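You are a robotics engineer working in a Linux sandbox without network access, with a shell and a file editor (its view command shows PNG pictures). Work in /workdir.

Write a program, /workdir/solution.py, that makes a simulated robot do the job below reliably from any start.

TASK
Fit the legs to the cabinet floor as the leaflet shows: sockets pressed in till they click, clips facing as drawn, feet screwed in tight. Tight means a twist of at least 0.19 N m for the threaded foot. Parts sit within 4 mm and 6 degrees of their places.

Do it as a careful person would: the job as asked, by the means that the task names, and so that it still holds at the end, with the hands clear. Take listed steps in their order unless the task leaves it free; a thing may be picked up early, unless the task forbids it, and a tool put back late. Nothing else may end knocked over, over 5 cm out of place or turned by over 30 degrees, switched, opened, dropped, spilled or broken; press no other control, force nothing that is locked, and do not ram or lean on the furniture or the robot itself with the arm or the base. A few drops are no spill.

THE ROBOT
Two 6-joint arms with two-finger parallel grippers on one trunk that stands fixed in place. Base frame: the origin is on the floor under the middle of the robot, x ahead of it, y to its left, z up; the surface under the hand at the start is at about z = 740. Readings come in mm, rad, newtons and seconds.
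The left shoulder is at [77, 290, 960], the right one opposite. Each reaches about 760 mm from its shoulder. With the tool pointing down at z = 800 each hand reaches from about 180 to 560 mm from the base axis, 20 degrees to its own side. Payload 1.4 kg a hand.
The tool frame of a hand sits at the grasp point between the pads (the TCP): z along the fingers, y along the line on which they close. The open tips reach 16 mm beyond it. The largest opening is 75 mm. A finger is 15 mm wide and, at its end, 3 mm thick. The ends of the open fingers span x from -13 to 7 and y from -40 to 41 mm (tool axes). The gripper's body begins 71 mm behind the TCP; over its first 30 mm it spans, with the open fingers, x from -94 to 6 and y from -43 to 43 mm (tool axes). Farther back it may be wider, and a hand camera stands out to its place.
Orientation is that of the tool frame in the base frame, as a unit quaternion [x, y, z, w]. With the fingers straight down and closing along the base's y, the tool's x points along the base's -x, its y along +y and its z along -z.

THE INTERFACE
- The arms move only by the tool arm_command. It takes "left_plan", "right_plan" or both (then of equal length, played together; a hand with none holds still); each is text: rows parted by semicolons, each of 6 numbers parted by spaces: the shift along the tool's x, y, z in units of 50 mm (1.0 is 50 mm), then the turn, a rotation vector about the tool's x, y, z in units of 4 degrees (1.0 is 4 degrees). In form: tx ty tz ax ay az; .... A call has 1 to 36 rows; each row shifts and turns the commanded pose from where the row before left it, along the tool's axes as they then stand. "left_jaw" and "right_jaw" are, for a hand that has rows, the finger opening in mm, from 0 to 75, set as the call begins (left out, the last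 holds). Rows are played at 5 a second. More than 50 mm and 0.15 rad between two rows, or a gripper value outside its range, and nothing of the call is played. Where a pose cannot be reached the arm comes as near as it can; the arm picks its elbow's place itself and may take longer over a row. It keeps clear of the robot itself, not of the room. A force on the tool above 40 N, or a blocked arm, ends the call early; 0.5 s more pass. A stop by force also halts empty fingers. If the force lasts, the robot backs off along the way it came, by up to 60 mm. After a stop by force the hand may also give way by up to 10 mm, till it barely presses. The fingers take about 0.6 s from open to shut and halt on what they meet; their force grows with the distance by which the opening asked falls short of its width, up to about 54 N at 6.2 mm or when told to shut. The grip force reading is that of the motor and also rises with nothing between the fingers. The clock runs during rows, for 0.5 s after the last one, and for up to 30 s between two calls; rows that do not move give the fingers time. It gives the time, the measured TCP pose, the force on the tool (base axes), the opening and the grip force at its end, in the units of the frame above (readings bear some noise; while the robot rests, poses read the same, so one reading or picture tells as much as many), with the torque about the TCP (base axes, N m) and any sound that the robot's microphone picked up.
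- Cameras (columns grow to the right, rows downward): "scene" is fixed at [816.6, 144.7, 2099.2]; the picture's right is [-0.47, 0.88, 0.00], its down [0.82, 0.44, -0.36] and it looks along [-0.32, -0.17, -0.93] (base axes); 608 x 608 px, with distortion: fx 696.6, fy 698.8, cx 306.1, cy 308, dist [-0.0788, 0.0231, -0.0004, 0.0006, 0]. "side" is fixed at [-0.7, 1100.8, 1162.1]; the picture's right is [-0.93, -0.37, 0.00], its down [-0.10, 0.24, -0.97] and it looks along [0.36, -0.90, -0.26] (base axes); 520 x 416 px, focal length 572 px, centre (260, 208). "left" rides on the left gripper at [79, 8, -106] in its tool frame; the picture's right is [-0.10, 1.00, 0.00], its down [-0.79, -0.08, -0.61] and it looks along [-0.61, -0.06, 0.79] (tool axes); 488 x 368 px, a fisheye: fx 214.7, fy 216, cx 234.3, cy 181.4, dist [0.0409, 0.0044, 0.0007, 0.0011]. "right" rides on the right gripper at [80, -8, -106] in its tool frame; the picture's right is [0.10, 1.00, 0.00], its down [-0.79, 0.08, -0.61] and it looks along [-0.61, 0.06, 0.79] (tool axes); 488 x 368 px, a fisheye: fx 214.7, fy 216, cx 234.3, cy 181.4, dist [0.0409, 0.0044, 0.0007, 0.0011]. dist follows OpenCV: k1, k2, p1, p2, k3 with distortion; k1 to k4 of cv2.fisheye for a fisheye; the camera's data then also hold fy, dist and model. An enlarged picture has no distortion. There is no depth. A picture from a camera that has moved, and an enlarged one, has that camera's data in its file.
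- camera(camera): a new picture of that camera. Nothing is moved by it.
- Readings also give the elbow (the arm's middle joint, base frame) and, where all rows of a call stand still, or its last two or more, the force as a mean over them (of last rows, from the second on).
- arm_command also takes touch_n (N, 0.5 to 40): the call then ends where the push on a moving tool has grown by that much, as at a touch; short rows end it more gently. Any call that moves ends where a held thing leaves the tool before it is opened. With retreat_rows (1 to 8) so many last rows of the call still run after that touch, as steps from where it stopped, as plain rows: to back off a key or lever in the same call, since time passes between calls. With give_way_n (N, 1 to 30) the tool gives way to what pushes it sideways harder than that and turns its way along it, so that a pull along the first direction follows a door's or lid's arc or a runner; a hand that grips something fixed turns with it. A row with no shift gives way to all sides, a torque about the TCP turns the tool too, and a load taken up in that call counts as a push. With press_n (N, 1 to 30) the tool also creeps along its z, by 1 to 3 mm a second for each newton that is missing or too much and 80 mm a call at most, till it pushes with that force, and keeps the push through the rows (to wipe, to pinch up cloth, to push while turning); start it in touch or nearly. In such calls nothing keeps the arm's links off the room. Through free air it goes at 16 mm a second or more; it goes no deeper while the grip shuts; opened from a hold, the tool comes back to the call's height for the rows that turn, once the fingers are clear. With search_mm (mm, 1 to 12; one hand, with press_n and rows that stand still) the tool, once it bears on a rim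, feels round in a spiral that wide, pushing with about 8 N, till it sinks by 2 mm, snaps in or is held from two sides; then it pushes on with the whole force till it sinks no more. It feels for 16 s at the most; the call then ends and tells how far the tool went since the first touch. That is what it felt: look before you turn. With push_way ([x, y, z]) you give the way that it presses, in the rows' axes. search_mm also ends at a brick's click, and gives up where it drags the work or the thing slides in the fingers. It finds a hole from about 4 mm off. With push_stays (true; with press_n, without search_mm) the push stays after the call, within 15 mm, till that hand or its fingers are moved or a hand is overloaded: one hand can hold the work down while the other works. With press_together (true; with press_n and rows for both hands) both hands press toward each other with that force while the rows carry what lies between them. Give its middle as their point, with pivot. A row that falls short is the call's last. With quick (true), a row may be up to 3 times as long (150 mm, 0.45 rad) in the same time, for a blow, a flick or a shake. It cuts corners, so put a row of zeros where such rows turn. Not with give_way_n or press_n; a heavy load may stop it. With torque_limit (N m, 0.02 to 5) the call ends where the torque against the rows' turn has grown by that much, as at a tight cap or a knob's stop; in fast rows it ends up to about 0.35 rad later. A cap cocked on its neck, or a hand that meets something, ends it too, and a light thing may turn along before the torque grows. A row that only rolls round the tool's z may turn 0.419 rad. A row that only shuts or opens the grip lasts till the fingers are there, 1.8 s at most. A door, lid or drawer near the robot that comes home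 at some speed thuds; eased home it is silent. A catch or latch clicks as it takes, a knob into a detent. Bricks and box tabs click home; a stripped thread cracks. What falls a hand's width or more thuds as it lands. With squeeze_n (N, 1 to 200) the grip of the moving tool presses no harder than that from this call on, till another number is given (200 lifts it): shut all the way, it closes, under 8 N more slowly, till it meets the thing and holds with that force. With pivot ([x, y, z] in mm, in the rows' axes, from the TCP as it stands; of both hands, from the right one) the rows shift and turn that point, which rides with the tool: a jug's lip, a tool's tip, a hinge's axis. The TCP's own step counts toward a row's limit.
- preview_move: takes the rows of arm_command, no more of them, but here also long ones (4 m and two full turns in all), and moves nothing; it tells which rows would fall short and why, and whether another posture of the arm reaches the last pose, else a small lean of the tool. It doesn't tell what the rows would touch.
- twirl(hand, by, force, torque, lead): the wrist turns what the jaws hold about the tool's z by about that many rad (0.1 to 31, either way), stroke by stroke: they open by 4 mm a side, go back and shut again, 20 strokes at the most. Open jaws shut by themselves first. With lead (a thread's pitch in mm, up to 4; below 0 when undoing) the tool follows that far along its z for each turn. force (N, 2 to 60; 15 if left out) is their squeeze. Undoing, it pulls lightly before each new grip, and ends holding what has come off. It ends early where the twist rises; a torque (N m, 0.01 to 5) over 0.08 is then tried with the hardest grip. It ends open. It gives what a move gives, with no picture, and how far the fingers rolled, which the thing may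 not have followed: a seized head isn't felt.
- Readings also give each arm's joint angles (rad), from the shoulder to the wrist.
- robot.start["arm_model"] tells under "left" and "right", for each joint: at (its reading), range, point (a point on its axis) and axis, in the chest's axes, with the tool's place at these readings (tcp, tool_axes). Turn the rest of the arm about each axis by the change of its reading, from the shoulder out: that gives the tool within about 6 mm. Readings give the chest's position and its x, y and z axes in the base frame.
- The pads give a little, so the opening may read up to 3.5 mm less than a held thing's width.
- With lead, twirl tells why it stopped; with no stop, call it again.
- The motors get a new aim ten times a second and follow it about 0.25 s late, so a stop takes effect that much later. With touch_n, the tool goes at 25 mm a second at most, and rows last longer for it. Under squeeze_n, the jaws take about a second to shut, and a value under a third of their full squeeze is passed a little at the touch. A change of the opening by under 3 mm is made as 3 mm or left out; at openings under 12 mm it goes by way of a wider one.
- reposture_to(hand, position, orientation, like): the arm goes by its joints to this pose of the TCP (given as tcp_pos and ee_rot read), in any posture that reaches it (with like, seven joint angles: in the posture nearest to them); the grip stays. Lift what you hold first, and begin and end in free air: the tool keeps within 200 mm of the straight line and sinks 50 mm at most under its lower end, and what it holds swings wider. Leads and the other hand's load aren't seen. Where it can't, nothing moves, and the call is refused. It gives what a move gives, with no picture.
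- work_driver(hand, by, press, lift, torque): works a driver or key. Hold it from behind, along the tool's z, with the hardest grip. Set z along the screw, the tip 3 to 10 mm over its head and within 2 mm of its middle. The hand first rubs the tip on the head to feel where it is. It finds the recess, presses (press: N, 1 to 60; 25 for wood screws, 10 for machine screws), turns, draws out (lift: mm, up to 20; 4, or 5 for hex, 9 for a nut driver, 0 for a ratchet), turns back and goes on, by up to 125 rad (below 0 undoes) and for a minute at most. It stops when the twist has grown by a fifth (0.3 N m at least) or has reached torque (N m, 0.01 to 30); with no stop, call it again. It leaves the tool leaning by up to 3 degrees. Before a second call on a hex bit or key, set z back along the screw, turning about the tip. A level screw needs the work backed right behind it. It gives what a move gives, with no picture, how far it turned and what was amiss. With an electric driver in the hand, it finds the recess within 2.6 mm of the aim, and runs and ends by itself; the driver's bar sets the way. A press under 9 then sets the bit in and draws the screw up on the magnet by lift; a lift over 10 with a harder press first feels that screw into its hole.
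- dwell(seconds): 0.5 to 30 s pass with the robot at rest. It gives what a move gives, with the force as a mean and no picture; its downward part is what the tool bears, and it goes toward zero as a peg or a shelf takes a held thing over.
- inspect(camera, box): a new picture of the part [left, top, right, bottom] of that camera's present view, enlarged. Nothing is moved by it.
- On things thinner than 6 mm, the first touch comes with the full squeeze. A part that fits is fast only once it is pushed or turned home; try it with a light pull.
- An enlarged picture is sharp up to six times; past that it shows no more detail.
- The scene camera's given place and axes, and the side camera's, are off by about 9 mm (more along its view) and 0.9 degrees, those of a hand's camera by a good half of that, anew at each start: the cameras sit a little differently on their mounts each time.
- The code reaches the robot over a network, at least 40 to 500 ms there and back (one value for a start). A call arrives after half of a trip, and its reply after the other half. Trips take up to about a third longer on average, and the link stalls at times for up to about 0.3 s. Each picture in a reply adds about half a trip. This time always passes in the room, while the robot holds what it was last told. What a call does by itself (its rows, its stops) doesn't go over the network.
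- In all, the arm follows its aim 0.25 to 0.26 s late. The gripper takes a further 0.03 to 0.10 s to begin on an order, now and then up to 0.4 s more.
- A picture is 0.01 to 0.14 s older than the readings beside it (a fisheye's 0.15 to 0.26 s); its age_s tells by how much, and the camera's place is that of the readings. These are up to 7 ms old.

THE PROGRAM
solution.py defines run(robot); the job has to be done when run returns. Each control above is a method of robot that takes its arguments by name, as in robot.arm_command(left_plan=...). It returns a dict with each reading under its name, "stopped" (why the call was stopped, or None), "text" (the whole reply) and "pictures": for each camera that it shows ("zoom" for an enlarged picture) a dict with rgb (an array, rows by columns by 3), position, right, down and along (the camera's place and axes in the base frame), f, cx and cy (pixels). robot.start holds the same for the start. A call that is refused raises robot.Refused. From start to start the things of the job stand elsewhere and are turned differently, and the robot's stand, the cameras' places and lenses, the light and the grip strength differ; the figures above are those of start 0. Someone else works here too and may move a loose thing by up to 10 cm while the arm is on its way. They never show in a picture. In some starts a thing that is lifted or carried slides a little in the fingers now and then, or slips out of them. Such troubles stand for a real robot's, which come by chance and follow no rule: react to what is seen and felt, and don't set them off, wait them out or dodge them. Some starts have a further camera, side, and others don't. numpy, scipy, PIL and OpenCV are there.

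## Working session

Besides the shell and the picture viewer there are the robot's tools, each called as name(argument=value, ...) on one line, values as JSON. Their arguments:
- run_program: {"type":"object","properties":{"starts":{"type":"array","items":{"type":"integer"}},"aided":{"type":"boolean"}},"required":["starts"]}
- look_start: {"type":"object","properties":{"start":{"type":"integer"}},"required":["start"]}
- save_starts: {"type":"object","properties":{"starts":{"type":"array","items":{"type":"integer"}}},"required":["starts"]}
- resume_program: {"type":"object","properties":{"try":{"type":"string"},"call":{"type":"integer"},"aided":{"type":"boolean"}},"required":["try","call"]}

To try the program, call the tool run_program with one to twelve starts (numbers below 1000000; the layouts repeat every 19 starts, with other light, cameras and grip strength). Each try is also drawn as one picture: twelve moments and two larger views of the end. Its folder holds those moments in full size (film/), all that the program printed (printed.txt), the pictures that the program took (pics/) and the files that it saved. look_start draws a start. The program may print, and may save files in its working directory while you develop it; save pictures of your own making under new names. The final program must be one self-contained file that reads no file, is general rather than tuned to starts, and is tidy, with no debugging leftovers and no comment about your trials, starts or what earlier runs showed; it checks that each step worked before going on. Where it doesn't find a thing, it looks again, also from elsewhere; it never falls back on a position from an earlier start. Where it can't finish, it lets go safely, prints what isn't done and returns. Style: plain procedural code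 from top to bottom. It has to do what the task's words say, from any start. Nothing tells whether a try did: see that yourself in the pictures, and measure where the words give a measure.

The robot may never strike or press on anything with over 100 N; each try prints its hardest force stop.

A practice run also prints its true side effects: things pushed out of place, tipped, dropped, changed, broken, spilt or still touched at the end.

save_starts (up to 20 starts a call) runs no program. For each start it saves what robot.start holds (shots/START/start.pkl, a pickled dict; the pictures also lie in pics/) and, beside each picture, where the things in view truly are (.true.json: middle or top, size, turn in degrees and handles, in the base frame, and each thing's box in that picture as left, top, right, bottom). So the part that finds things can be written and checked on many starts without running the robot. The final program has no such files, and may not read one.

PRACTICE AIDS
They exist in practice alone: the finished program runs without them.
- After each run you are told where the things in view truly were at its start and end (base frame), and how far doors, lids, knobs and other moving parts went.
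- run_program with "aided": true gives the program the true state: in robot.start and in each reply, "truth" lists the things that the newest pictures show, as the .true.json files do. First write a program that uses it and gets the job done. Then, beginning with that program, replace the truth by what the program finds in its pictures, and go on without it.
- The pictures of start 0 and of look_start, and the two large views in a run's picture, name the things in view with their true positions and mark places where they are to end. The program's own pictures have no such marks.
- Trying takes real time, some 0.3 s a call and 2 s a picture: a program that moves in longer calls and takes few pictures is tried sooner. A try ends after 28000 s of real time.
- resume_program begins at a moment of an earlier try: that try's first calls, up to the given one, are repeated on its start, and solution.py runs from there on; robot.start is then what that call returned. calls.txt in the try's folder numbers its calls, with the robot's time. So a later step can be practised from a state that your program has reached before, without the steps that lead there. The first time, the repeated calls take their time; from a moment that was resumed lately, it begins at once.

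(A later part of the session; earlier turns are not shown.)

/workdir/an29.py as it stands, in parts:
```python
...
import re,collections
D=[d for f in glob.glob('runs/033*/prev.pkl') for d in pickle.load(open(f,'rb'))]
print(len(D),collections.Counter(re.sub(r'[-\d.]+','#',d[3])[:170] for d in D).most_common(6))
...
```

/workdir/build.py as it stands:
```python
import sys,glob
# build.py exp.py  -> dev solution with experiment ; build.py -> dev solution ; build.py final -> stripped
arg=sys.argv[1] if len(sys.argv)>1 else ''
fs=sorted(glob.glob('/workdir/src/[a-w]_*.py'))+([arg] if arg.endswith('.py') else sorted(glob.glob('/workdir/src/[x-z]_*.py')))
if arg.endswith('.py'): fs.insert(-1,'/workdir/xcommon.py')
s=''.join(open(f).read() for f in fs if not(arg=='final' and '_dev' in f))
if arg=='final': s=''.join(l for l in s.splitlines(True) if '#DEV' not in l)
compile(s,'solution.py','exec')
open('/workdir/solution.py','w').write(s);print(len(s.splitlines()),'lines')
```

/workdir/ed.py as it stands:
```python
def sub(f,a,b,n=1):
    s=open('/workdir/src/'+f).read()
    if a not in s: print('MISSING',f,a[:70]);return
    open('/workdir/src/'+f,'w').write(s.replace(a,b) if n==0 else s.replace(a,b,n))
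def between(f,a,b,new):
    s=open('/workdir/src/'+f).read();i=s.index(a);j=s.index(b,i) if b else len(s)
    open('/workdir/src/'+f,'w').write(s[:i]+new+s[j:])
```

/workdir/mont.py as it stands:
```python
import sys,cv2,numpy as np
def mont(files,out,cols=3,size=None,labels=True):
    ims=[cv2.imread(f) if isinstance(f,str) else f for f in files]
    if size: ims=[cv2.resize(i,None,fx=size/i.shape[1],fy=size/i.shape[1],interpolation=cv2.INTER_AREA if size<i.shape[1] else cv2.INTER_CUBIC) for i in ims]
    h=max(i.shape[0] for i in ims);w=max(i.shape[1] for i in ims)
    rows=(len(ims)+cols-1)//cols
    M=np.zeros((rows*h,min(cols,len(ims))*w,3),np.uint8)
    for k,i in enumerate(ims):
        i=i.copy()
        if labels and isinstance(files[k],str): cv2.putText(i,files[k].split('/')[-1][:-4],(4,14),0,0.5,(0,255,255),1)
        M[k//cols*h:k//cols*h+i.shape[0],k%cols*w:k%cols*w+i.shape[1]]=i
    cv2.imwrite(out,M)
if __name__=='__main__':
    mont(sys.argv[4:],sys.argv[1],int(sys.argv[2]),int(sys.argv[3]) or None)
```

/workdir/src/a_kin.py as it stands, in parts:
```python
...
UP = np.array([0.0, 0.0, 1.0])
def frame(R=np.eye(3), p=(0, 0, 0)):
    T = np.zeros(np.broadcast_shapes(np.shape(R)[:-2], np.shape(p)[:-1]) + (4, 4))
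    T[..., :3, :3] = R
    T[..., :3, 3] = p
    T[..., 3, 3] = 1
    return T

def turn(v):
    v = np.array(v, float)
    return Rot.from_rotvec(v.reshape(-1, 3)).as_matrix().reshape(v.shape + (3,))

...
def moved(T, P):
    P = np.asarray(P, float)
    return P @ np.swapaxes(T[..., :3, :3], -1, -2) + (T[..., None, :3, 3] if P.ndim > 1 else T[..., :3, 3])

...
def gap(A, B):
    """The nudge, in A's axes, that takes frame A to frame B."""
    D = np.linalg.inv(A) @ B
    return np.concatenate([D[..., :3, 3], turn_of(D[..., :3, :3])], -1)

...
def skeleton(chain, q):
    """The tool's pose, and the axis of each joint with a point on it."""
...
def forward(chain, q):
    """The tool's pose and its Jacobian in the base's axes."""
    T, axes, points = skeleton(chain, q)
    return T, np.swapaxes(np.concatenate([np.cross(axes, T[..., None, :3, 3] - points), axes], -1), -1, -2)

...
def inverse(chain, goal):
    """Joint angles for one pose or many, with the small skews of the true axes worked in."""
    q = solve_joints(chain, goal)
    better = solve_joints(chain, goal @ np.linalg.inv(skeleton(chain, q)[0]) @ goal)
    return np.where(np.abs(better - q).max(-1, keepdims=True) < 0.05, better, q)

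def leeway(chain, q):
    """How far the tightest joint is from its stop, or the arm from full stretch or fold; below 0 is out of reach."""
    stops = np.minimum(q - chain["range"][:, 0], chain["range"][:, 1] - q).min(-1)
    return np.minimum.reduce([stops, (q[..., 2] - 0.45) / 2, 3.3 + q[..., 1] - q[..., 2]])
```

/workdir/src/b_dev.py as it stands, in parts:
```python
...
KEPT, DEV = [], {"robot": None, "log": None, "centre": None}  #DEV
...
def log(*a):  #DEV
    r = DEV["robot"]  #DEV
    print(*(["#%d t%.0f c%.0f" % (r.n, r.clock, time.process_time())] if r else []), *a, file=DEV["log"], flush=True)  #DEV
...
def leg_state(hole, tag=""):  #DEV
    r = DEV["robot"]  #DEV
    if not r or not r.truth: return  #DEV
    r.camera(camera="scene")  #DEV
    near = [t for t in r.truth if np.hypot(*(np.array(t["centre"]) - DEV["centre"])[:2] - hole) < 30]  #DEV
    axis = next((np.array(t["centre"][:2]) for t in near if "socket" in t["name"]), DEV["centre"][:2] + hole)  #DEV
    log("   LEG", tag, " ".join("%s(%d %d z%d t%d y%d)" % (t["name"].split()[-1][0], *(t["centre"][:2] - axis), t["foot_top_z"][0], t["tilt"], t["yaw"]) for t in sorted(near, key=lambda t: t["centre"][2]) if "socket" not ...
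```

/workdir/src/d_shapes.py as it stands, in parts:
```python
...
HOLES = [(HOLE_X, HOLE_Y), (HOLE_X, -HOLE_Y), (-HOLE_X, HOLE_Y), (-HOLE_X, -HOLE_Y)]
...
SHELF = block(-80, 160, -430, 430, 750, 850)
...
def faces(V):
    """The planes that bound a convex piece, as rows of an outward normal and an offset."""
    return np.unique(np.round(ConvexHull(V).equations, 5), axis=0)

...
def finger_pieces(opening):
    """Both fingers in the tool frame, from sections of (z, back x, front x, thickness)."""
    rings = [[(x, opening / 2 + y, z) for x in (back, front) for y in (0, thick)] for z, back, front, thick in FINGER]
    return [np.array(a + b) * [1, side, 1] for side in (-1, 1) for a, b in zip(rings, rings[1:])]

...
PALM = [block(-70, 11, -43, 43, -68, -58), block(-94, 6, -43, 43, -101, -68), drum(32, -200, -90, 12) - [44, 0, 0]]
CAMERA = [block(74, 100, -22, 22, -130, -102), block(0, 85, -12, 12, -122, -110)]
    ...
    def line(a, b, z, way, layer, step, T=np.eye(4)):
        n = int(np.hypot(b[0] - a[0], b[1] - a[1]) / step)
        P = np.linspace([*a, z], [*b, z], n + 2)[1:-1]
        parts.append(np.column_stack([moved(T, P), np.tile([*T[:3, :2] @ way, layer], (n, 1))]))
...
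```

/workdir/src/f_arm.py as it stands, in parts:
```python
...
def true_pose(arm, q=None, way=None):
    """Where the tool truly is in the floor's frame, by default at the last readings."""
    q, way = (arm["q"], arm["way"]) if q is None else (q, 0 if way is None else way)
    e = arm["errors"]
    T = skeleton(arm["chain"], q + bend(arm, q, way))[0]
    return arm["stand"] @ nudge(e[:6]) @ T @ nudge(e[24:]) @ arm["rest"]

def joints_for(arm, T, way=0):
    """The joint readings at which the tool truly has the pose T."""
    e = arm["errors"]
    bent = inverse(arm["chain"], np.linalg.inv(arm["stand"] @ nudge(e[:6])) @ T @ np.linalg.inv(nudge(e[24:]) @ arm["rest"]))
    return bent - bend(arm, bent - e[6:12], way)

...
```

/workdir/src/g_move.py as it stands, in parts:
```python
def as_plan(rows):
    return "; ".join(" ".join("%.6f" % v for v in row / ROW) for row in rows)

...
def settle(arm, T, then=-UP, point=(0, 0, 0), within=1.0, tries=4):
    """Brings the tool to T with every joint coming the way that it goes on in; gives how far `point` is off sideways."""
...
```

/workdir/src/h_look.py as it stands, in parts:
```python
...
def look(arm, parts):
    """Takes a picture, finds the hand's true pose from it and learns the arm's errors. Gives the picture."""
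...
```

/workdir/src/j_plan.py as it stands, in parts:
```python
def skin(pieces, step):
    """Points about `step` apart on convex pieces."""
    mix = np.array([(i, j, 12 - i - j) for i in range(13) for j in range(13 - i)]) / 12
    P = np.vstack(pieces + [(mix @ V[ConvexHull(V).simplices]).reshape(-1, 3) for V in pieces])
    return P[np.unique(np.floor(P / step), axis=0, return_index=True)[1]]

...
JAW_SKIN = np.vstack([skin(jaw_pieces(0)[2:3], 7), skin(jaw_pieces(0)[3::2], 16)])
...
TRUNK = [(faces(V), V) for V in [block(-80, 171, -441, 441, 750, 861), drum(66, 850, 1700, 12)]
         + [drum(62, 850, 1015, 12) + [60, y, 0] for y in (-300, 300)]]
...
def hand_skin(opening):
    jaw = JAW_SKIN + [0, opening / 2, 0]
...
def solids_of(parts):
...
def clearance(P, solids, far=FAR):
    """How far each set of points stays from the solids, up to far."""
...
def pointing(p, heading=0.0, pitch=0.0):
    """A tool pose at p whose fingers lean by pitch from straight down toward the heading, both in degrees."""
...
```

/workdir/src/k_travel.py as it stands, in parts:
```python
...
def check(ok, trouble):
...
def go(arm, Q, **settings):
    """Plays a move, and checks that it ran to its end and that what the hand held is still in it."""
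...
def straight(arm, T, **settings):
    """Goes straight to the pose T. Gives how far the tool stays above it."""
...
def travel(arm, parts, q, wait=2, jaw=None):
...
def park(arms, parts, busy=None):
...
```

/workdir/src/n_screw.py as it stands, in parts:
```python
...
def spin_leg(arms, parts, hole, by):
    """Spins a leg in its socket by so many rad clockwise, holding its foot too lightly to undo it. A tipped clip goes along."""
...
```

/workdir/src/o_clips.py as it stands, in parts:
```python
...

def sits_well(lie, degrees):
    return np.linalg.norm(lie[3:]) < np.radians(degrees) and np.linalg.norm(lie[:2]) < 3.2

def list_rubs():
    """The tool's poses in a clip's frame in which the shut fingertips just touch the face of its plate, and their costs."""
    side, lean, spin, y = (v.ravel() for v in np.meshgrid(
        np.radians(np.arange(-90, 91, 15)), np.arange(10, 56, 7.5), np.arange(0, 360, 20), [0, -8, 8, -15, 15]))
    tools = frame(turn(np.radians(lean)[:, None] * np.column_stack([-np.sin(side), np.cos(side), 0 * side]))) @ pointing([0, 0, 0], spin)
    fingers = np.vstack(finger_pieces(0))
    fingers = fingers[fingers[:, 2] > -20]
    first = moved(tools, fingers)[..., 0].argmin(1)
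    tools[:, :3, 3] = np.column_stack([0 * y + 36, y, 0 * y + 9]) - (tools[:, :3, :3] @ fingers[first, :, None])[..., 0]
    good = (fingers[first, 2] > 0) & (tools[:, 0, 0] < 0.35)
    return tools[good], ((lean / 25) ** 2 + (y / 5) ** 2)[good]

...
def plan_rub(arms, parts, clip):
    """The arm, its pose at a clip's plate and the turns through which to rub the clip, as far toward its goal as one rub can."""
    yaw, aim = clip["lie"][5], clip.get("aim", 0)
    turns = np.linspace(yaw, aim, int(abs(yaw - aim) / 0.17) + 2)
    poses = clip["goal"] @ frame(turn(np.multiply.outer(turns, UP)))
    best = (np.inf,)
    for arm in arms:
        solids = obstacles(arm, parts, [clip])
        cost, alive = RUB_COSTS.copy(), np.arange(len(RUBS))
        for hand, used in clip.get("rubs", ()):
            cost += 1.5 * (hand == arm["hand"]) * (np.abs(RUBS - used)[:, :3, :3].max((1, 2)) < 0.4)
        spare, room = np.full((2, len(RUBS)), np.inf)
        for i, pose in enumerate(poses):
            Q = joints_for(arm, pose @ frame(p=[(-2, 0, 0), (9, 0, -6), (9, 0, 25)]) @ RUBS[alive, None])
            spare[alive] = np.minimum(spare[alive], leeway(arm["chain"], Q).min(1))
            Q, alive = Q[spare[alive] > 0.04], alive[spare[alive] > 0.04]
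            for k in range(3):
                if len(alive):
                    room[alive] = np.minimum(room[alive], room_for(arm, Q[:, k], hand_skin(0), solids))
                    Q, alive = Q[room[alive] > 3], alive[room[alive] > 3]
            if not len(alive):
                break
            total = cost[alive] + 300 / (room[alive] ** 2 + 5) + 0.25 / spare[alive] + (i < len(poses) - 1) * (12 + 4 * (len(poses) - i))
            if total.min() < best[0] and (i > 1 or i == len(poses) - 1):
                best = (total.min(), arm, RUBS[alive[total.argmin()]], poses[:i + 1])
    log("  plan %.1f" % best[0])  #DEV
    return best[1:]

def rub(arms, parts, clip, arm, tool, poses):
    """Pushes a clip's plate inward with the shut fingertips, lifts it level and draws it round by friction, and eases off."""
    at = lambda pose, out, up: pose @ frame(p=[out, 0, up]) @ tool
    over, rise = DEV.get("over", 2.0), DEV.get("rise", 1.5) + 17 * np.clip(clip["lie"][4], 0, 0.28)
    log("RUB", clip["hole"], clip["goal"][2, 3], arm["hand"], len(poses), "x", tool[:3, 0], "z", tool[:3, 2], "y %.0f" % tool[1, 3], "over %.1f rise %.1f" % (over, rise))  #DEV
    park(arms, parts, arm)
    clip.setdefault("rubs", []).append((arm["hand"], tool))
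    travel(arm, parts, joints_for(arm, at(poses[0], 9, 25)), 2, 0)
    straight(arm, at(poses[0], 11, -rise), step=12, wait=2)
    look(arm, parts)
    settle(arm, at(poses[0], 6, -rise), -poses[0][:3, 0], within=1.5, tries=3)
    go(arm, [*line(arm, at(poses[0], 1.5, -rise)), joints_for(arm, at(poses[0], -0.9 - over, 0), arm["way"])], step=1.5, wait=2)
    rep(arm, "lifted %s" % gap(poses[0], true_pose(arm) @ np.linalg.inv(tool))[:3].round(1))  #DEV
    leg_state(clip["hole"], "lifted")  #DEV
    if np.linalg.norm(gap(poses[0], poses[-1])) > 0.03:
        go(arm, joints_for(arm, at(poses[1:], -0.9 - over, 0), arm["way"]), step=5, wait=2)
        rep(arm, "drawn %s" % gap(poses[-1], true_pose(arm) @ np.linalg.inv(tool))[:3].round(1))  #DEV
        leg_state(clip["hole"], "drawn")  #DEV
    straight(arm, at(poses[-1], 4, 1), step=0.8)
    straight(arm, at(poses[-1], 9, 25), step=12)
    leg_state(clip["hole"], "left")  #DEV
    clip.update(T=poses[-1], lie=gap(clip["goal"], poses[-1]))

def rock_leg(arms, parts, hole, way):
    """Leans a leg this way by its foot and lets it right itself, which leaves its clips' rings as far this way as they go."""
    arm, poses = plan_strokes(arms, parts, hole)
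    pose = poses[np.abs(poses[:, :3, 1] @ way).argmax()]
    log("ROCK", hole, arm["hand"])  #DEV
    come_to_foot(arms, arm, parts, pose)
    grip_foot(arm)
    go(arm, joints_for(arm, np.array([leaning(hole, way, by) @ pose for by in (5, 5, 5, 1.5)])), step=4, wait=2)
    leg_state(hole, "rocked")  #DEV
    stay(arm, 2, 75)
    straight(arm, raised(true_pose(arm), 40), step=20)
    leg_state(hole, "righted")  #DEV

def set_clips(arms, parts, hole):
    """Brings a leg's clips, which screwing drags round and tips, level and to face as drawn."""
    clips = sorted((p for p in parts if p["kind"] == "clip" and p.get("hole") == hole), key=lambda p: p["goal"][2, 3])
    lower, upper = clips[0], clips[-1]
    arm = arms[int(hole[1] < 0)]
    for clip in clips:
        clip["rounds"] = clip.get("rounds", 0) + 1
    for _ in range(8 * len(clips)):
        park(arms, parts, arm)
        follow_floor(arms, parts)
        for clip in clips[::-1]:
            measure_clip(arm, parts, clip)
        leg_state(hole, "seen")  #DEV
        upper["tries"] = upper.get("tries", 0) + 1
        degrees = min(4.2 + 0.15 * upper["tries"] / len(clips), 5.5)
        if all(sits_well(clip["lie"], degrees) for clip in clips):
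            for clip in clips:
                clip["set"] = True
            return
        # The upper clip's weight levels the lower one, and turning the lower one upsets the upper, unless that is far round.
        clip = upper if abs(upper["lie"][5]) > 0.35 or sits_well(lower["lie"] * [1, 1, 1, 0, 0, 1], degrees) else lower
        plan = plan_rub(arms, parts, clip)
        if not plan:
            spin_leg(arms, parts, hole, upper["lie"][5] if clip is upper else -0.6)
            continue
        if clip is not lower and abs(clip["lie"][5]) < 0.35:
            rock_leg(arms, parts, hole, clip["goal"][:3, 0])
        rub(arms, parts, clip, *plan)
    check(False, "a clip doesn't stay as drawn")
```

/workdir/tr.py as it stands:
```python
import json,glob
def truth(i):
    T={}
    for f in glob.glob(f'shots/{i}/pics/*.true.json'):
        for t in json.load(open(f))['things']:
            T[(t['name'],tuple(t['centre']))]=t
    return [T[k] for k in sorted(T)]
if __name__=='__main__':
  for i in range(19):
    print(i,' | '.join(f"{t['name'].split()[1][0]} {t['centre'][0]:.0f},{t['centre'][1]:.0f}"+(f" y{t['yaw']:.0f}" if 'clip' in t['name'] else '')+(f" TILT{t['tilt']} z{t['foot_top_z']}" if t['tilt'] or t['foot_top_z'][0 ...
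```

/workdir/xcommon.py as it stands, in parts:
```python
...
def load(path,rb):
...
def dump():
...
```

```bash
cd /workdir; cat > an46.py <<'E'
from dev import *
import re
D=sum((pickle.load(open(f,'rb')) for f in glob.glob('runs/033*/prev.pkl')),[])
print(len(D));from collections import Counter
print(Counter(re.sub(r'[0-9.]+','#',d[3])[:150] for d in D).most_common(6))
T=np.array([d[1] for d in D]);Q=np.array([d[2] for d in D]);bad=np.array(["robot's body" in d[3] or 'itself' in d[3] for d in D])
short=np.array([float((re.findall(r'short by ([0-9.]+) mm',d[3]) or [0])[0]) for d in D])
S=[(faces(SHELF),SHELF)];C=TRUNK[1:]
J=JAW_SKIN+[0,37.5,0];J=np.vstack([J,J*[1,-1,1]])
sets={'jaw':J,'palm':skin(PALM,10),'cam':skin(CAMERA,8)}
R={k+n:clearance(moved(T,P),s,200.) for k,P in sets.items() for n,s in(('S',S),('C',C))}
M=np.array(list(R.values())).T;names=list(R)
ok=~bad
for i,n in enumerate(names):
    own=(M.argmin(1)==i)&(Q[:,2]-Q[:,1]<3.25)
    print(n,'free min',np.sort(M[ok,i])[:6].round(1),'| bad (closest is this)',[(round(m,1),s) for m,s in sorted(zip(M[own&bad,i],short[own&bad]))][-8:],own.sum())
E
python3 an46.py
```

```text
1040
[('every row is in reach', 931), ("right hand would fall short: row # (row #: the arm would meet the robot's body; short by # mm and # rad; no clear posture reaches the last pose from h", 44), ("left hand would fall short: row # (row #: the arm would meet the robot's body; short by # mm and # rad; no clear posture reaches the last pose from he", 43), ("right hand would fall short: row # (row #: the arm would meet the robot's body; short by # mm and # rad; another posture of the arm reaches the last p", 12), ("left hand would fall short: row # (row #: the arm would meet the robot's body; short by # mm and # rad; another posture of the arm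 reaches the last po", 10)]
jawS free min [0.1 0.7 1.1 2.8 3.6 4.1] | bad (closest is this) [(np.float64(13.1), np.float64(93.0)), (np.float64(13.3), np.float64(3.0)), (np.float64(14.3), np.float64(5.0)), (np.float64(14.5), np.float64(41.0)), (np.float64(14.6), np.float64(131.0)), (np.float64(15.0), np.float64(3.0)), (np.float64(16.7), np.float64(5.0)), (np.float64(17.9), np.float64(66.0))] 463
jawC free min [-12.6  -4.2  -3.5  -1.7  -0.2  -0.2] | bad (closest is this) [(np.float64(-2.1), np.float64(5.0)), (np.float64(-1.5), np.float64(6.0)), (np.float64(-1.3), np.float64(15.0)), (np.float64(-1.2), np.float64(13.0)), (np.float64(-1.2), np.float64(12.0)), (np.float64(1.2), np.float64(4.0)), (np.float64(3.7), np.float64(8.0)), (np.float64(5.0), np.float64(4.0))] 101
palmS free min [ 2.2  4.2 11.1 14.9 16.1 16.6] | bad (closest is this) [(np.float64(3.7), np.float64(21.0))] 23
palmC free min [-10.1  -6.1  -5.1  -0.8  -0.8  -0.3] | bad (closest is this) [] 13
camS free min [0.5 2.5 2.8 2.8 4.4 4.4] | bad (closest is this) [(np.float64(3.4), np.float64(12.0)), (np.float64(5.9), np.float64(42.0)), (np.float64(6.6), np.float64(7.0)), (np.float64(7.2), np.float64(48.0)), (np.float64(9.3), np.float64(56.0)), (np.float64(9.5), np.float64(60.0)), (np.float64(9.7), np.float64(58.0)), (np.float64(14.0), np.float64(59.0))] 237
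camC free min [-13.2 -10.9 -10.8 -10.5  -9.1  -7.2] | bad (closest is this) [(np.float64(-13.7), np.float64(15.0)), (np.float64(-8.3), np.float64(36.0)), (np.float64(-7.3), np.float64(19.0)), (np.float64(-6.5), np.float64(4.0)), (np.float64(-6.2), np.float64(12.0)), (np.float64(-3.0), np.float64(10.0)), (np.float64(5.3), np.float64(161.0))] 146
```

```bash
cd /workdir; cat >> an46.py <<'E'
print()
P=np.vstack(list(sets.values()));W=moved(T,P)
d=np.maximum(W[...,0]-160,W[...,2]-850);d=np.maximum(d,np.abs(W[...,1])-430)
e=np.linalg.norm(np.maximum(np.stack([W[...,0]-160,W[...,2]-850,np.abs(W[...,1])-430],-1),0),axis=-1)
k=e.argmin(1);m=e.min(1);colC=M[:,1::2].min(1)
for tag,sel in(('FREE',ok&(m<12)),('BAD',bad&(m>7)&(short<12)&(colC>10))):
    print(tag)
    for i in sorted(np.flatnonzero(sel),key=lambda i:m[i])[:26]: print('  %.1f short %.0f'%(m[i],short[i]),P[k[i]].round(),W[i,k[i]].round(),'z',T[i,:3,2].round(1))
E
python3 an46.py | sed -n '/^FREE/,$p'
```

```text
FREE
  0.1 short 0 [ 12. -62. -54.] [160. 300. 826.] z [-0.1  0.  -1. ]
  0.5 short 0 [ 100.  -22. -130.] [ 161. -213.  839.] z [ 0.5 -0.1 -0.8]
  0.7 short 0 [ 12.  62. -54.] [161.  65. 847.] z [ 0.3  0.  -0.9]
  1.1 short 0 [ 12. -62. -54.] [161. -70. 835.] z [-0.2  0.4 -0.9]
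  1.4 short 0 [ 100.  -22. -130.] [161. 386. 741.] z [ 0.5 -0.7 -0.5]
  2.5 short 0 [ 100.  -22. -102.] [121. 124. 852.] z [ 0.7  0.2 -0.6]
  2.8 short 0 [  6. -38.  14.] [163. 419. 760.] z [-0.5 -0.2 -0.9]
  2.8 short 0 [ 100.  -15. -111.] [159.  71. 853.] z [ 0.6 -0.2 -0.8]
  2.8 short 0 [ 100.  -22. -102.] [ 133. -240.  853.] z [ 0.2 -0.8 -0.6]
  4.3 short 0 [ 12. -38. -54.] [164. 430. 842.] z [ 0.2  0.  -1. ]
  4.4 short 0 [ 100.   22. -114.] [ 164. -295.  849.] z [ 0.3  0.4 -0.9]
  4.6 short 0 [ 100.  -22. -102.] [  37. -105.  855.] z [ 0.8  0.3 -0.5]
  4.9 short 0 [ 100.   22. -102.] [ 135. -432.  855.] z [ 0.5  0.2 -0.8]
  4.9 short 0 [ 100.  -22. -102.] [131. 193. 855.] z [ 0.6  0.  -0.8]
  4.9 short 0 [ 12.  62. -54.] [ 164. -103.  853.] z [ 0.2  0.2 -1. ]
  4.9 short 0 [-50.  62. -54.] [165. 181. 841.] z [-0.1 -0.5 -0.9]
  5.0 short 0 [  6. -38.  14.] [165. 394. 755.] z [-0.3  0.1 -0.9]
  5.6 short 0 [ 12. -62. -54.] [166.  41. 850.] z [ 0.  -0.3 -0.9]
  5.8 short 0 [ 12. -62. -54.] [166. -63. 845.] z [-0.1  0.1 -1. ]
  6.1 short 0 [ 100.   22. -114.] [ 162. -285.  856.] z [ 0.5  0.3 -0.8]
  6.2 short 0 [ 12. -64. -68.] [ 166. -430.  842.] z [ 0.1  0.2 -1. ]
  6.2 short 0 [ 100.  -22. -102.] [ 140. -355.  856.] z [ 0.6 -0.1 -0.8]
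  6.4 short 0 [ 100.  -22. -130.] [ 166. -139.  778.] z [ 0.8 -0.4 -0.5]
  6.8 short 0 [  6. -38.  14.] [167. 261. 803.] z [-0.5  0.3 -0.8]
  7.1 short 0 [ 12.  62. -54.] [167.   8. 834.] z [-0.1 -0.1 -1. ]
  7.7 short 0 [ 100.  -22. -102.] [167.  77. 852.] z [ 0.5 -0.7 -0.5]
BAD
  7.7 short 10 [  0. -42. -16.] [167.  47. 854.] z [ 0.  -0.5 -0.8]
  7.8 short 8 [ 6. 38. 14.] [160. -19. 858.] z [ 0.3  0.2 -0.9]
  7.9 short 4 [-50.  62. -54.] [168.   3. 851.] z [-0.2  0.5 -0.9]
  10.1 short 10 [-6. 38. 14.] [ 148. -422.  860.] z [-0.2 -0.5 -0.8]
  12.1 short 4 [ -6. -38.  14.] [133. -84. 862.] z [-0.2  0.1 -1. ]
  15.2 short 3 [-70. -64. -54.] [ 162. -276.  865.] z [ 0.1  0.3 -0.9]
  16.4 short 5 [-46.  55. -48.] [168. -95. 864.] z [ 0.1 -0.1 -1. ]
  16.7 short 5 [-70. -64. -54.] [ 160. -340.  867.] z [ 0.2  0.3 -0.9]
  18.7 short 3 [-30.  59. -48.] [173. 356. 863.] z [-0.2  0.2 -1. ]
```

```bash
cd /workdir; python3 - <<'E'
from ed import *
f='o_clips.py'
between(f,'def rub(arms','def rock_leg','''def creep(arm, Q, step):
    """Moves slowly through Q, and then leads on those joints that friction has kept short of its end."""
    go(arm, Q, step=step, wait=2)
    for _ in range(3):
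        short = np.maximum((Q[-1] - arm["q"]) * arm["way"], 0) * arm["way"]
        log("  creep", ((Q[-1] - arm["q"]) * arm["way"] * 1e3).round(), DEV["where"]())  #DEV
        if np.linalg.norm(forward(arm["chain"], arm["q"])[1][:3] @ short) < 1:
            break
        go(arm, [arm["goal"] + 0.8 * short], step=step, wait=2)

def rub(arms, parts, clip, arm, tool, poses):
    """Pushes a clip's plate inward with the shut fingertips, lifts it level and draws it round by friction, and eases off."""
    at = lambda pose, out, up: pose @ frame(p=[out, 0, up]) @ tool
    turning = np.linalg.norm(gap(poses[0], poses[-1])) > 0.04
    depth = (1.4, 2.2, 1.0, 3.0)[len(clip.setdefault("rubs", [])) % 4] + 0.6 * turning
    drop = 1.5 + 17 * np.clip(clip["lie"][4], 0, 0.28)
    log("RUB", clip["hole"], clip["goal"][2, 3], arm["hand"], len(poses), "x", tool[:3, 0], "z", tool[:3, 2], "y %.0f" % tool[1, 3], "depth %.1f drop %.1f" % (depth, drop))  #DEV
    tip = min(np.vstack(finger_pieces(0))[[0, 1, 2, 3, 16, 17, 18, 19]], key=lambda p: moved(tool, p)[0])  #DEV
    DEV["where"] = lambda: (moved(np.linalg.inv(DEV["pose"]) @ true_pose(arm), tip) - moved(tool, tip)).round(1)  #DEV
    DEV["pose"] = poses[0]  #DEV
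    park(arms, parts, arm)
    clip["rubs"].append((arm["hand"], tool))
    travel(arm, parts, joints_for(arm, at(poses[0], 7, 25)), 2, 0)
    straight(arm, at(poses[0], 7, -drop), step=12, wait=2)
    look(arm, parts)
    settle(arm, at(poses[0], 4.5, -drop), -poses[0][:3, 0], within=1.5, tries=3)
    log("  settled", DEV["where"]())  #DEV
    creep(arm, [*line(arm, at(poses[0], 1.5, -drop)), joints_for(arm, at(poses[0], -depth, 0), arm["way"])], 2)
    leg_state(clip["hole"], "lifted")  #DEV
    if turning:
        DEV["pose"] = poses[-1]  #DEV
        creep(arm, joints_for(arm, at(poses[1:], -depth, 0), arm["way"]), 4)
        leg_state(clip["hole"], "drawn")  #DEV
    straight(arm, at(poses[-1], 3, 1), step=1.2)
    straight(arm, at(poses[-1], 7, 25), step=12)
    leg_state(clip["hole"], "left")  #DEV
    clip.update(T=poses[-1], lie=gap(clip["goal"], poses[-1]))

''')
sub(f,'(-2, 0, 0), (9, 0, -6), (9, 0, 25)','(-2, 0, 0), (7, 0, -5), (7, 0, 25)')
between(f,'def sits_well','def list_rubs','''def sits_well(lie, degrees):
    return np.hypot(max(lie[4], 0), lie[5]) < np.radians(degrees) and abs(lie[3]) < 0.07 and np.linalg.norm(lie[:2]) < 3.2

''')
between(f,'''        # The upper clip's weight''','''    check(False, "a clip doesn't stay''','''        # The upper clip's weight levels the lower one, and turning the lower one upsets the upper, unless that is far round.
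        near = abs(upper["lie"][5]) < 0.35
        clip = lower if near and (abs(lower["lie"][5]) > np.radians(degrees - 0.5) or sits_well(upper["lie"], degrees)) else upper
        plan = plan_rub(arms, parts, clip)
        if not plan:
            spin_leg(arms, parts, hole, upper["lie"][5] if clip is upper else -0.6)
            continue
        if clip is not lower and near and clip["lie"][4] > 0.07:
            rock_leg(arms, parts, hole, clip["goal"][:3, 0])
            clip["lie"][4] = 0.28
        rub(arms, parts, clip, *plan)
''')
E
cat > exp.py <<'E'
real_work=work
def work(arms,parts):
    import re
    a=arms[1];out=[];park(arms,parts,a);rng=np.random.default_rng(0)
    side, lean, spin, y = (v.ravel() for v in np.meshgrid(np.radians(np.arange(-120, 121, 10)), np.arange(0, 61, 5), np.arange(0, 360, 10), [0, -8, 8, -15, 15]))
    tools = frame(turn(np.radians(lean)[:, None] * np.column_stack([-np.sin(side), np.cos(side), 0 * side]))) @ pointing([0, 0, 0], spin)
    fingers = np.vstack(finger_pieces(0));fingers = fingers[fingers[:, 2] > -20]
    first = moved(tools, fingers)[..., 0].argmin(1)
    tools[:, :3, 3] = np.column_stack([0 * y + 36, y, 0 * y + 9]) - (tools[:, :3, :3] @ fingers[first, :, None])[..., 0]
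    G=frame(turn(np.pi*UP),[250,-265,800]);tools=tools[fingers[first,2]>0]
    leg=solids_of([{'kind':k,'T':frame(p=[250,-265,z])} for k,z in(('socket',759),('tube',774),('foot',848))])
    T=G@frame(p=[7,0,-5])@tools;Q=inverse(a['chain'],T)
    k=np.flatnonzero(leeway(a['chain'],Q)>0.02)
    k=k[clearance(moved(G@frame(p=[-2,0,0])@tools[k],hand_skin(0)),leg)>2]
    c=clearance(moved(T[k],hand_skin(0)),[(faces(SHELF),SHELF)]+TRUNK[1:],60.);k=k[c>3];c=c[c>3];log('cands',len(k))
    q0=inverse(a['chain'],pointing([290,-265,975],0,0));travel(a,parts,q0,2,0);A=skeleton(a['chain'],a['aim'])[0]
    for j in rng.permutation(len(k))[:150]:
        t=T[k[j]];via=frame(p=[40,0,60])@t;via2=frame(p=[40,0,0])@t
        r=a['robot'].preview_move(right_plan=as_plan([gap(A,via),gap(via,via2),gap(via2,t)]))['text']
        out.append((t,Q[k[j]],c[j],r))
    pickle.dump(out,open('prev.pkl','wb'))
    for trial in range(3):
        real_work(arms,parts)
        log('TRIAL END');[leg_state(h,'final') for h in (HOLES[0],HOLES[2],HOLES[3])]
        if trial==2 or DEV['robot'].n>1700: break
        for h in (HOLES[2],HOLES[3],HOLES[0])[:3 if trial==0 else 1]:
            cl=[p for p in parts if p['kind']=='clip' and p['hole']==h]
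            rock_leg(arms,parts,h,max(cl,key=lambda p:p['goal'][2,3])['goal'][:3,0]);spin_leg(arms,parts,h,0.3+0.3*trial)
            for p in cl:
                for key in('set','rubs','tries','rounds'): p.pop(key,0)
E
python3 build.py
```

```text
1972 lines
```

resume_program(try="041_start49", call=885, aided=true)

```text
start 49: the program ran to its end; ended at 3711 s after 1019 calls; force stops 0; side effects: none; picture: runs/047_start49/film.png
truly, at the start (base frame, mm): leg tube middle [390.0, 419.0, 804.0], turned -97.0 degrees; leg tube middle [478.0, -217.0, 804.0], turned -90.0 degrees; leg tube middle [479.0, 307.0, 804.0], turned 141.0 degrees; leg tube middle [544.0, -217.0, 804.0], turned -90.0 degrees; kickboard clip middle [331.0, 466.0, 759.0], turned 173.0 degrees; kickboard clip middle [302.0, -315.0, 759.0], turned -92.0 degrees; kickboard clip middle [485.0, 470.0, 759.0], turned 70.0 degrees; kickboard clip middle [367.0, -311.0, 759.0], turned -7.0 degrees; leg socket middle [315.0, 317.0, 772.0], turned -90.0 degrees; threaded foot middle [560.0, 472.0, 774.0], turned 86.0 degrees; leg socket middle [315.0, -227.0, 772.0], turned -90.0 degrees; threaded foot middle [472.0, -300.0, 774.0], turned -90.0 degrees; leg socket middle [400.0, 317.0, 772.0], turned -90.0 degrees; threaded foot middle [555.0, 390.0, 774.0], turned -90.0 degrees; leg socket middle [400.0, -227.0, 772.0], turned -90.0 degrees; threaded foot middle [555.0, -300.0, 774.0], turned -90.0 degrees
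truly, at the end (base frame, mm): leg tube middle [521.0, 203.0, 826.0], turned -40.0 degrees; leg tube middle [521.0, -116.0, 826.0], turned 51.0 degrees; leg tube middle [352.0, 204.0, 826.0], turned -63.0 degrees; leg tube middle [352.0, -116.0, 826.0], turned 125.0 degrees; kickboard clip middle [521.0, 215.0, 807.0], turned 179.0 degrees; kickboard clip middle [340.0, 204.0, 821.0], turned -90.0 degrees; kickboard clip middle [352.0, 217.0, 807.0], turned 177.0 degrees; kickboard clip middle [340.0, -116.0, 807.0], turned -88.0 degrees; leg socket middle [521.0, 204.0, 779.0], turned 172.0 degrees; threaded foot middle [352.0, 204.0, 871.0], turned -144.0 degrees; leg socket middle [521.0, -116.0, 779.0], turned 16.0 degrees; threaded foot middle [521.0, -116.0, 871.0], turned 51.0 degrees; leg socket middle [351.0, 204.0, 780.0], turned -175.0 degrees; threaded foot middle [521.0, 203.0, 871.0], turned -12.0 degrees; leg socket middle [351.0, -116.0, 779.0], turned -160.0 degrees; threaded foot middle [352.0, -116.0, 871.0], turned 139.0 degrees
Setback: a clip doesn't stay as drawn
```

```bash
cd /workdir; cat > rb.py <<'E'
import re,sys,glob
for f in sorted(glob.glob('runs/%s*/log.txt'%sys.argv[1])):
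    out=''
    for l in open(f):
        n=l.split()[0];c=re.findall(r'c\((-?\d+) (-?\d+) z\d+ t(\d+) y(-?\d+)\)',l);t=re.findall(r't\((-?\d+) (-?\d+) z',l)
        st=' '.join('r%.0f/t%s/%+d'%((int(a)**2+int(b)**2)**.5,tt,(int(y)+90 if (i==1 or hole[1]<0) else (int(y)%360-180))) for i,(a,b,tt,y) in enumerate(c)) if 'hole' in dir() and c else ''
        if ' RUB ' in l:
            m=re.search(r'RUB \((.*), (.*)\) (\d+)\.0 (\w)\w+ (\d+).*depth (\S+)',l);hole=(float(m[1]),float(m[2]));out+='\n%s %+d%+d %s %s n%s d%s'%(n,hole[0]/85,hole[1]/160,'U' if m[3]=='814' else 'L',m[4],m[5],m[6]);k=0
        elif 'ROCK' in l: out+=' ROCK'
        elif 'SPIN' in l: out+=' SPIN'
        elif 'creep' in l: last=l[l.rindex('['):].strip();k+=1
        elif 'LEG lifted' in l or 'LEG drawn' in l: out+=' |%d%s %s'%(k,re.sub(r'\s+',' ',last).replace('[ ','['),st.split()[-1] if ' U ' in out.split('\n')[-1] else st.split()[0]);k=0
        elif 'LEG left' in l: out+=' => '+st
        elif 'LEG seen' in l and 'hole' in dir(): out+=' ; '+' '.join('t%s y%s'%x[2:] for x in c)
        elif 'SETBACK' in l or 'TRIAL' in l or 'STOP' in l: out+='\n'+l.strip()[:140]
    print(f,out)
E
python3 rb.py 047 | cut -c1-190; python3 - <<'E'
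import pickle,re,numpy as np
D=pickle.load(open('/workdir/runs/047_start49/prev.pkl','rb'))
print(len(D));print([(round(c),(re.findall(r'row (\d).*?short by (\d+)',r) or [''])[0]) if 'every' not in r else round(c) for t,q,c,r in sorted(D,key=lambda d:d[2])].__repr__().replace("'",'').replace(' ',''))
E
```

```text
runs/047_start49/log.txt 
#911 -1-1 L r n10 d2.0 |3[-1.1 -0.7 -0.2] r10/t3/-84 |1[-0.5 1.5 -1. ] r12/t0/-7 => r12/t0/-7 ; t0 y-97
#935 -1-1 L r n2 d2.8 |2[-1.6 -2.5 -1.8] r11/t0/-11 |1[-1.2 2.6 -2. ] r12/t1/-1 => r12/t0/-1 ; t14 y-90
#953 -1-1 L r n2 d1.0 |3[-1.1 -0.8 -0.1] r12/t2/+0 => r12/t0/+1 ; t0 y-89 ; t14 y100
#982 +1+1 L l n4 d2.0 |2[-1.4 0.8 -1.1] r11/t0/-80 |1[-0.3 -0. -0.1] r11/t1/-56 => r11/t0/-56 ; t0 y124
#1004 +1+1 L l n7 d2.8 |1[-1.7 0.3 -1. ] r11/t0/-56 |3[-1.2 -0.5 -1.1] r12/t0/-14 => r11/t0/-13 ; t0 y167
#1026 +1+1 L l n3 d1.6 |3[-0.5 -0.8 -0.2] r11/t0/-16 |2[-0.1 -0.5 -0.7] r12/t0/-3 => r12/t0/-4 ; t0 y176 ; t0 y169 t16 y-119
#1056 -1+1 U l n4 d2.0 |2[-0.9 -1.4 -0.6] r11/t2/-31 |2[-1.5 -1.3 0.4] r10/t3/-4 => r13/t0/-12 r14/t14/-6 ; t0 y168 t15 y-95
#1081 -1+1 L l n3 d2.0 |2[-0.9 -0.7 -0.7] r11/t0/-14 |2[-1.4 -2.9 -0.2] r11/t0/-13 => r11/t0/-12 r15/t14/-4 ; t0 y168 t14 y-94
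#1104 -1+1 L l n3 d2.8 |2[-1.4 -1.2 -0.8] r11/t0/-14 |3[-1.9 -1.2 -0.6] r11/t0/-3 => r12/t0/-3 r14/t13/+5 ; t0 y177 t13 y-85 ROCK
#1138 -1+1 U l n2 d2.8 |1[-0.9 -1.8 -0.5] r11/t2/+0 |3[-1.2 -2.4 -0.1] r10/t2/-6 => r13/t0/-1 r14/t10/-6 ; t0 y179 t10 y-96 ROCK
#1173 -1+1 U r n2 d1.6 |1[-1. -2.2 0.3] r12/t3/-10 |2[-0.8 0.6 -0.8] r11/t0/-8 => r13/t0/+0 r13/t11/-8 ; t0 y180 t11 y-98 ROCK
#1211 -1+1 U l n2 d3.6 |2[-1.7 1.4 -1.3] r11/t3/-9 |1[1.6 -0.6 -2.4] r13/t15/-10 => r13/t0/+0 r13/t15/-10 ; t0 y180 t16 y-101 ROCK
#1243 -1+1 U l n3 d2.0 |2[-0.8 1.5 0.5] r11/t4/-9 |3[-0.2 2.1 1.4] r12/t2/-4 => r13/t0/+1 r13/t10/-4 ; t0 y-180 t14 y-96 ROCK
#1276 -1+1 U l n2 d2.8 |2[-1. -0.3 -0.7] r11/t3/-10 |2[-1. -1.2 -1. ] r11/t3/-7 => r13/t0/+0 r14/t14/-3 ; t0 y180 t14 y-93 ROCK
#1312 -1+1 U r n2 d1.6 |2[-1.2 -0.4 0.6] r12/t0/-5 |2[-0.8 0.9 -1.5] r13/t10/-4 => r12/t0/+0 r13/t14/-2 ; t0 y180 t14 y-92 ROCK
#1349 -1+1 U l n2 d3.0 |3[-1.9 -0.6 -0. ] r10/t3/-9 => r13/t0/-1 r14/t14/-4 ; t0 y179 t14 y-94 ROCK
#1381 -1+1 U r n2 d2.0 |3[-1.8 -0.9 3.9] r11/t0/-7 |2[-1.7 -0.4 0.2] r11/t0/-7 => r13/t0/-1 r11/t0/-7 ; t0 y179 t0 y-97
#1409 -1+1 U l n2 d2.8 |2[-1. -1.3 -2.1] r11/t6/-7 |2[-1. -1.1 -1.3] r11/t3/-2 => r13/t0/-1 r14/t13/-1 ; t0 y179 t14 y-92 ROCK
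#1442 -1+1 U r n2 d1.0 |2[-1.6 -0.9 1.5] r12/t4/-6 => r13/t0/-2 r12/t3/-6 ; t0 y178 t3 y-96
#1467 -1+1 U l n2 d3.6 |2[-1.2 0.3 -1.4] r11/t3/-5 |1[-0.2 1.4 -2.1] r12/t4/+2 => r12/t0/-1 r13/t13/+2 ; t0 y178 t13 y-89 ROCK
#1499 -1+1 U l n2 d1.4 |2[-2.8 2. 1.5] r9/t4/+2 => r13/t0/-1 r14/t14/-2 ; t0 y179 t14 y-92 ROCK
#1533 -1+1 U l n2 d2.2 |2[-1.8 -0.2 0.3] r11/t1/-6 => r13/t0/-2 r13/t10/-7
#1544 t3036 c70 SETBACK a clip doesn't stay as drawn ; t0 y178 t10 y-97 ROCK
#1568 -1+1 U l n2 d1.6 |2[-1.9 -0.5 -0.2] r10/t1/-11 |1[-2.2 0.1 0.2] r10/t3/-4 => r13/t0/-2 r14/t11/-8 ; t0 y178 t11 y-98 ROCK
#1601 -1+1 U l n2 d3.6 |2[-2. 0.6 0.3] r10/t2/-11 |2[-1.3 1.3 0.2] r11/t1/-4 => r13/t0/-2 r11/t1/-4 ; t0 y178 t13 y-94 ROCK
#1633 -1+1 U l n2 d2.0 |3[-0.9 0.5 0.2] r11/t1/-5 |1[-0.3 -1.4 -0.7] r11/t0/-4 => r13/t0/-3 r11/t0/-4 ; t0 y177 t0 y-94
#1656 t3240 c82 TRIAL END ROCK SPIN ROCK SPIN ROCK SPIN ; t16 y-103
#1736 -1-1 L r n3 d2.0 |2[-1.9 -0.2 0.4] r11/t2/-12 |2[-1.2 2. 0.5] r11/t0/+2 => r11/t0/+2 ; t0 y-88 ; t15 y160
#1764 +1+1 L l n3 d2.0 |2[-1.8 0.9 -0.7] r12/t0/-19 |3[-1.3 0.6 0. ] r11/t0/-9 => r11/t0/-9 ; t0 y171
#1784 +1+1 L l n2 d2.8 |3[-1.2 0.2 0.8] r11/t0/-9 |1[-1.4 0.1 0.7] r11/t0/-1 => r11/t0/-1 ; t0 y179 ; t0 y177 t15 y-103 ROCK
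#1822 -1+1 U l n3 d2.0 |2[-1.6 1. 0.8] r11/t1/-13 |1[-0.6 -0.4 -0.2] r11/t0/-4 => r13/t0/-4 r11/t0/-4 ; t0 y176 t0 y-94
#1844 -1+1 U l n2 d2.8 |3[-1.4 0.4 -1.2] r11/t4/-3 |2[-1.1 0.3 -1.5] r11/t4/+1 => r12/t0/-3 r11/t0/+1 ; t0 y177 t14 y-90 ROCK
#1877 -1+1 U r n2 d1.0 |1[-1.4 -1.1 -0.1] r11/t0/+0 => r13/t0/-3 r11/t0/+0 ; t0 y177 t0 y-90
#1901 t3709 c104 TRIAL END
13
[(5,(2,10)),(5,(3,38)),(5,(2,7)),(5,(2,7)),(5,(3,38)),(5,(2,7)),(5,(3,39)),(5,(3,39)),(5,(3,24)),(6,(3,26)),(6,(3,39)),(7,(3,38)),9]
```

```bash
cd /workdir; cat > an47.py <<'E'
import re
for run in('046','047'):
    L=open(f'runs/{run}_start49/log.txt').read().split('\n');on=0;row=''
    for l in L:
        if ' RUB ' in l:
            if on: print(row)
            on='814.0' in l;row=l.split()[0]+' '+l.split()[7][0]+' '+l.split()[-1]
        if not on: continue
        if 'settled' in l: row+=' s'+re.sub(r'\s+',' ',l[l.index('['):])
        if 'creep' in l: last=re.sub(r'\s+',' ',l[l.rindex('['):])
        m=re.search(r'LEG (lifted|drawn|left|seen) c\((\S+) (\S+) .*?\) c\((\S+) (\S+) z(\d+) t(\d+) .*?\) t\((\S+) (\S+) z\d+ t(\d+).*f\((\S+) (\S+)',l)
        if m: row+=' %s%s z%s t%s f%s'%(m[1][:2],last if run=='047' and m[1] in('lifted','drawn') else '',m[6][1:],m[7],m[11])
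    print(row)
E
python3 an47.py | sed 's/\[ /[/g'
```

```text
#972 l 6.2 li z14 t1 f2 dr z13 t2 f1 le z11 t10 f0 se z09 t15 f-1
#1045 l 5.0 li z14 t1 f2 dr z14 t1 f2 le z14 t0 f0 se z14 t0 f0
#1079 l 1.5 li z11 t12 f1 dr z11 t11 f1 le z11 t10 f1 se z09 t14 f0
#1110 l 5.5 li z13 t2 f1 dr z14 t0 f1 le z14 t0 f1 se z09 t16 f0
#1140 r 6.0 li z13 t3 f0 dr z14 t0 f0 le z14 t0 f0 se z14 t0 f0
#1176 l 1.5 li z12 t6 f1 dr z14 t1 f1 le z14 t1 f1 se z14 t1 f1
#1210 l 1.5 li z11 t12 f1 dr z11 t12 f1 le z09 t15 f1 se z09 t15 f1
#1243 r 5.8 li z13 t5 f0 dr z14 t0 f0 le z14 t0 f0 se z14 t0 f0
#1278 l 1.5 li z11 t13 f1 dr z11 t11 f2 le z11 t10 f1 se z09 t15 f-1
#1308 r 5.8 li z14 t0 f1 dr z14 t0 f1 le z14 t0 f1 se z14 t0 f1
#1056 l 6.0 s[3.5 -0.3 -6.1] li[-0.9 -1.4 -0.6] z14 t2 f2 dr[-1.5 -1.3 0.4] z13 t3 f4 le z10 t14 f0 se z09 t15 f-1
#1138 l 6.3 s[5.4 0.7 -6.7] li[-0.9 -1.8 -0.5] z14 t2 f3 dr[-1.2 -2.4 -0.1] z14 t2 f4 le z11 t10 f0 se z11 t10 f0
#1173 r 6.3 s[4.1 -0.5 -5.7] li[-1. -2.2 0.3] z13 t3 f0 dr[-0.8 0.6 -0.8] z14 t0 f0 le z11 t11 f0 se z11 t11 f0
#1211 l 6.3 s[4.3 1.2 -6.4] li[-1.7 1.4 -1.3] z13 t3 f1 dr[1.6 -0.6 -2.4] z10 t15 f0 le z10 t15 f0 se z09 t16 f0
#1243 l 6.3 s[4.4 -1.3 -6.8] li[-0.8 1.5 0.5] z13 t4 f2 dr[-0.2 2.1 1.4] z13 t2 f1 le z11 t10 f1 se z10 t14 f0
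#1276 l 6.3 s[4.7 1. -6.2] li[-1. -0.3 -0.7] z14 t3 f1 dr[-1. -1.2 -1. ] z13 t3 f2 le z10 t14 f0 se z10 t14 f0
#1312 r 6.3 s[3.4 0.6 -6.8] li[-1.2 -0.4 0.6] z14 t0 f0 dr[-0.8 0.9 -1.5] z11 t10 f1 le z10 t14 f0 se z10 t14 f0
#1349 l 6.3 s[3.6 1.2 -6.6] li[-1.9 -0.6 -0. ] z15 t3 f4 le z10 t14 f0 se z10 t14 f0
#1381 r 6.3 s[4.8 0.5 -5.7] li[-1.8 -0.9 3.9] z14 t0 f1 dr[-1.7 -0.4 0.2] z14 t0 f1 le z14 t0 f1 se z14 t0 f1
#1409 l 1.5 s[4.8 -0.6 -1.7] li[-1. -1.3 -2.1] z12 t6 f3 dr[-1. -1.1 -1.3] z13 t3 f3 le z10 t13 f0 se z10 t14 f-1
#1442 r 6.3 s[5.1 -0.9 -6.3] li[-1.6 -0.9 1.5] z13 t4 f1 le z13 t3 f1 se z13 t3 f1
#1467 l 2.2 s[3.2 0.1 -1.7] li[-1.2 0.3 -1.4] z13 t3 f1 dr[-0.2 1.4 -2.1] z13 t4 f1 le z10 t13 f1 se z10 t13 f0
#1499 l 6.3 s[2.1 2.6 -5.5] li[-2.8 2. 1.5] z14 t4 f6 le z10 t14 f0 se z10 t14 f0
#1533 l 6.3 s[6.7 -0.1 -6.5] li[-1.8 -0.2 0.3] z14 t1 f2 le z11 t10 f1 se z11 t10 f1
#1568 l 6.3 s[3.9 0. -6.7] li[-1.9 -0.5 -0.2] z15 t1 f4 dr[-2.2 0.1 0.2] z14 t3 f5 le z10 t11 f0 se z10 t11 f0
#1601 l 6.3 s[4.7 0.6 -6.2] li[-2. 0.6 0.3] z14 t2 f3 dr[-1.3 1.3 0.2] z14 t1 f1 le z14 t1 f1 se z10 t13 f0
#1633 l 6.3 s[6.3 -1.2 -7. ] li[-0.9 0.5 0.2] z14 t1 f2 dr[-0.3 -1.4 -0.7] z14 t0 f1 le z14 t0 f1 se z14 t0 f1
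#1822 l 6.3 s[6. -0.2 -6.9] li[-1.6 1. 0.8] z14 t1 f2 dr[-0.6 -0.4 -0.2] z14 t0 f1 le z14 t0 f1 se z14 t0 f1
#1844 l 1.5 s[6.9 -0.8 -2.2] li[-1.4 0.4 -1.2] z13 t4 f2 dr[-1.1 0.3 -1.5] z13 t4 f2 le z14 t0 f1 se z10 t14 f0
#1877 r 6.3 s[5.4 0.1 -7.5] li[-1.4 -1.1 -0.1] z14 t0 f1 le z14 t0 f1 se z14 t0 f1
```

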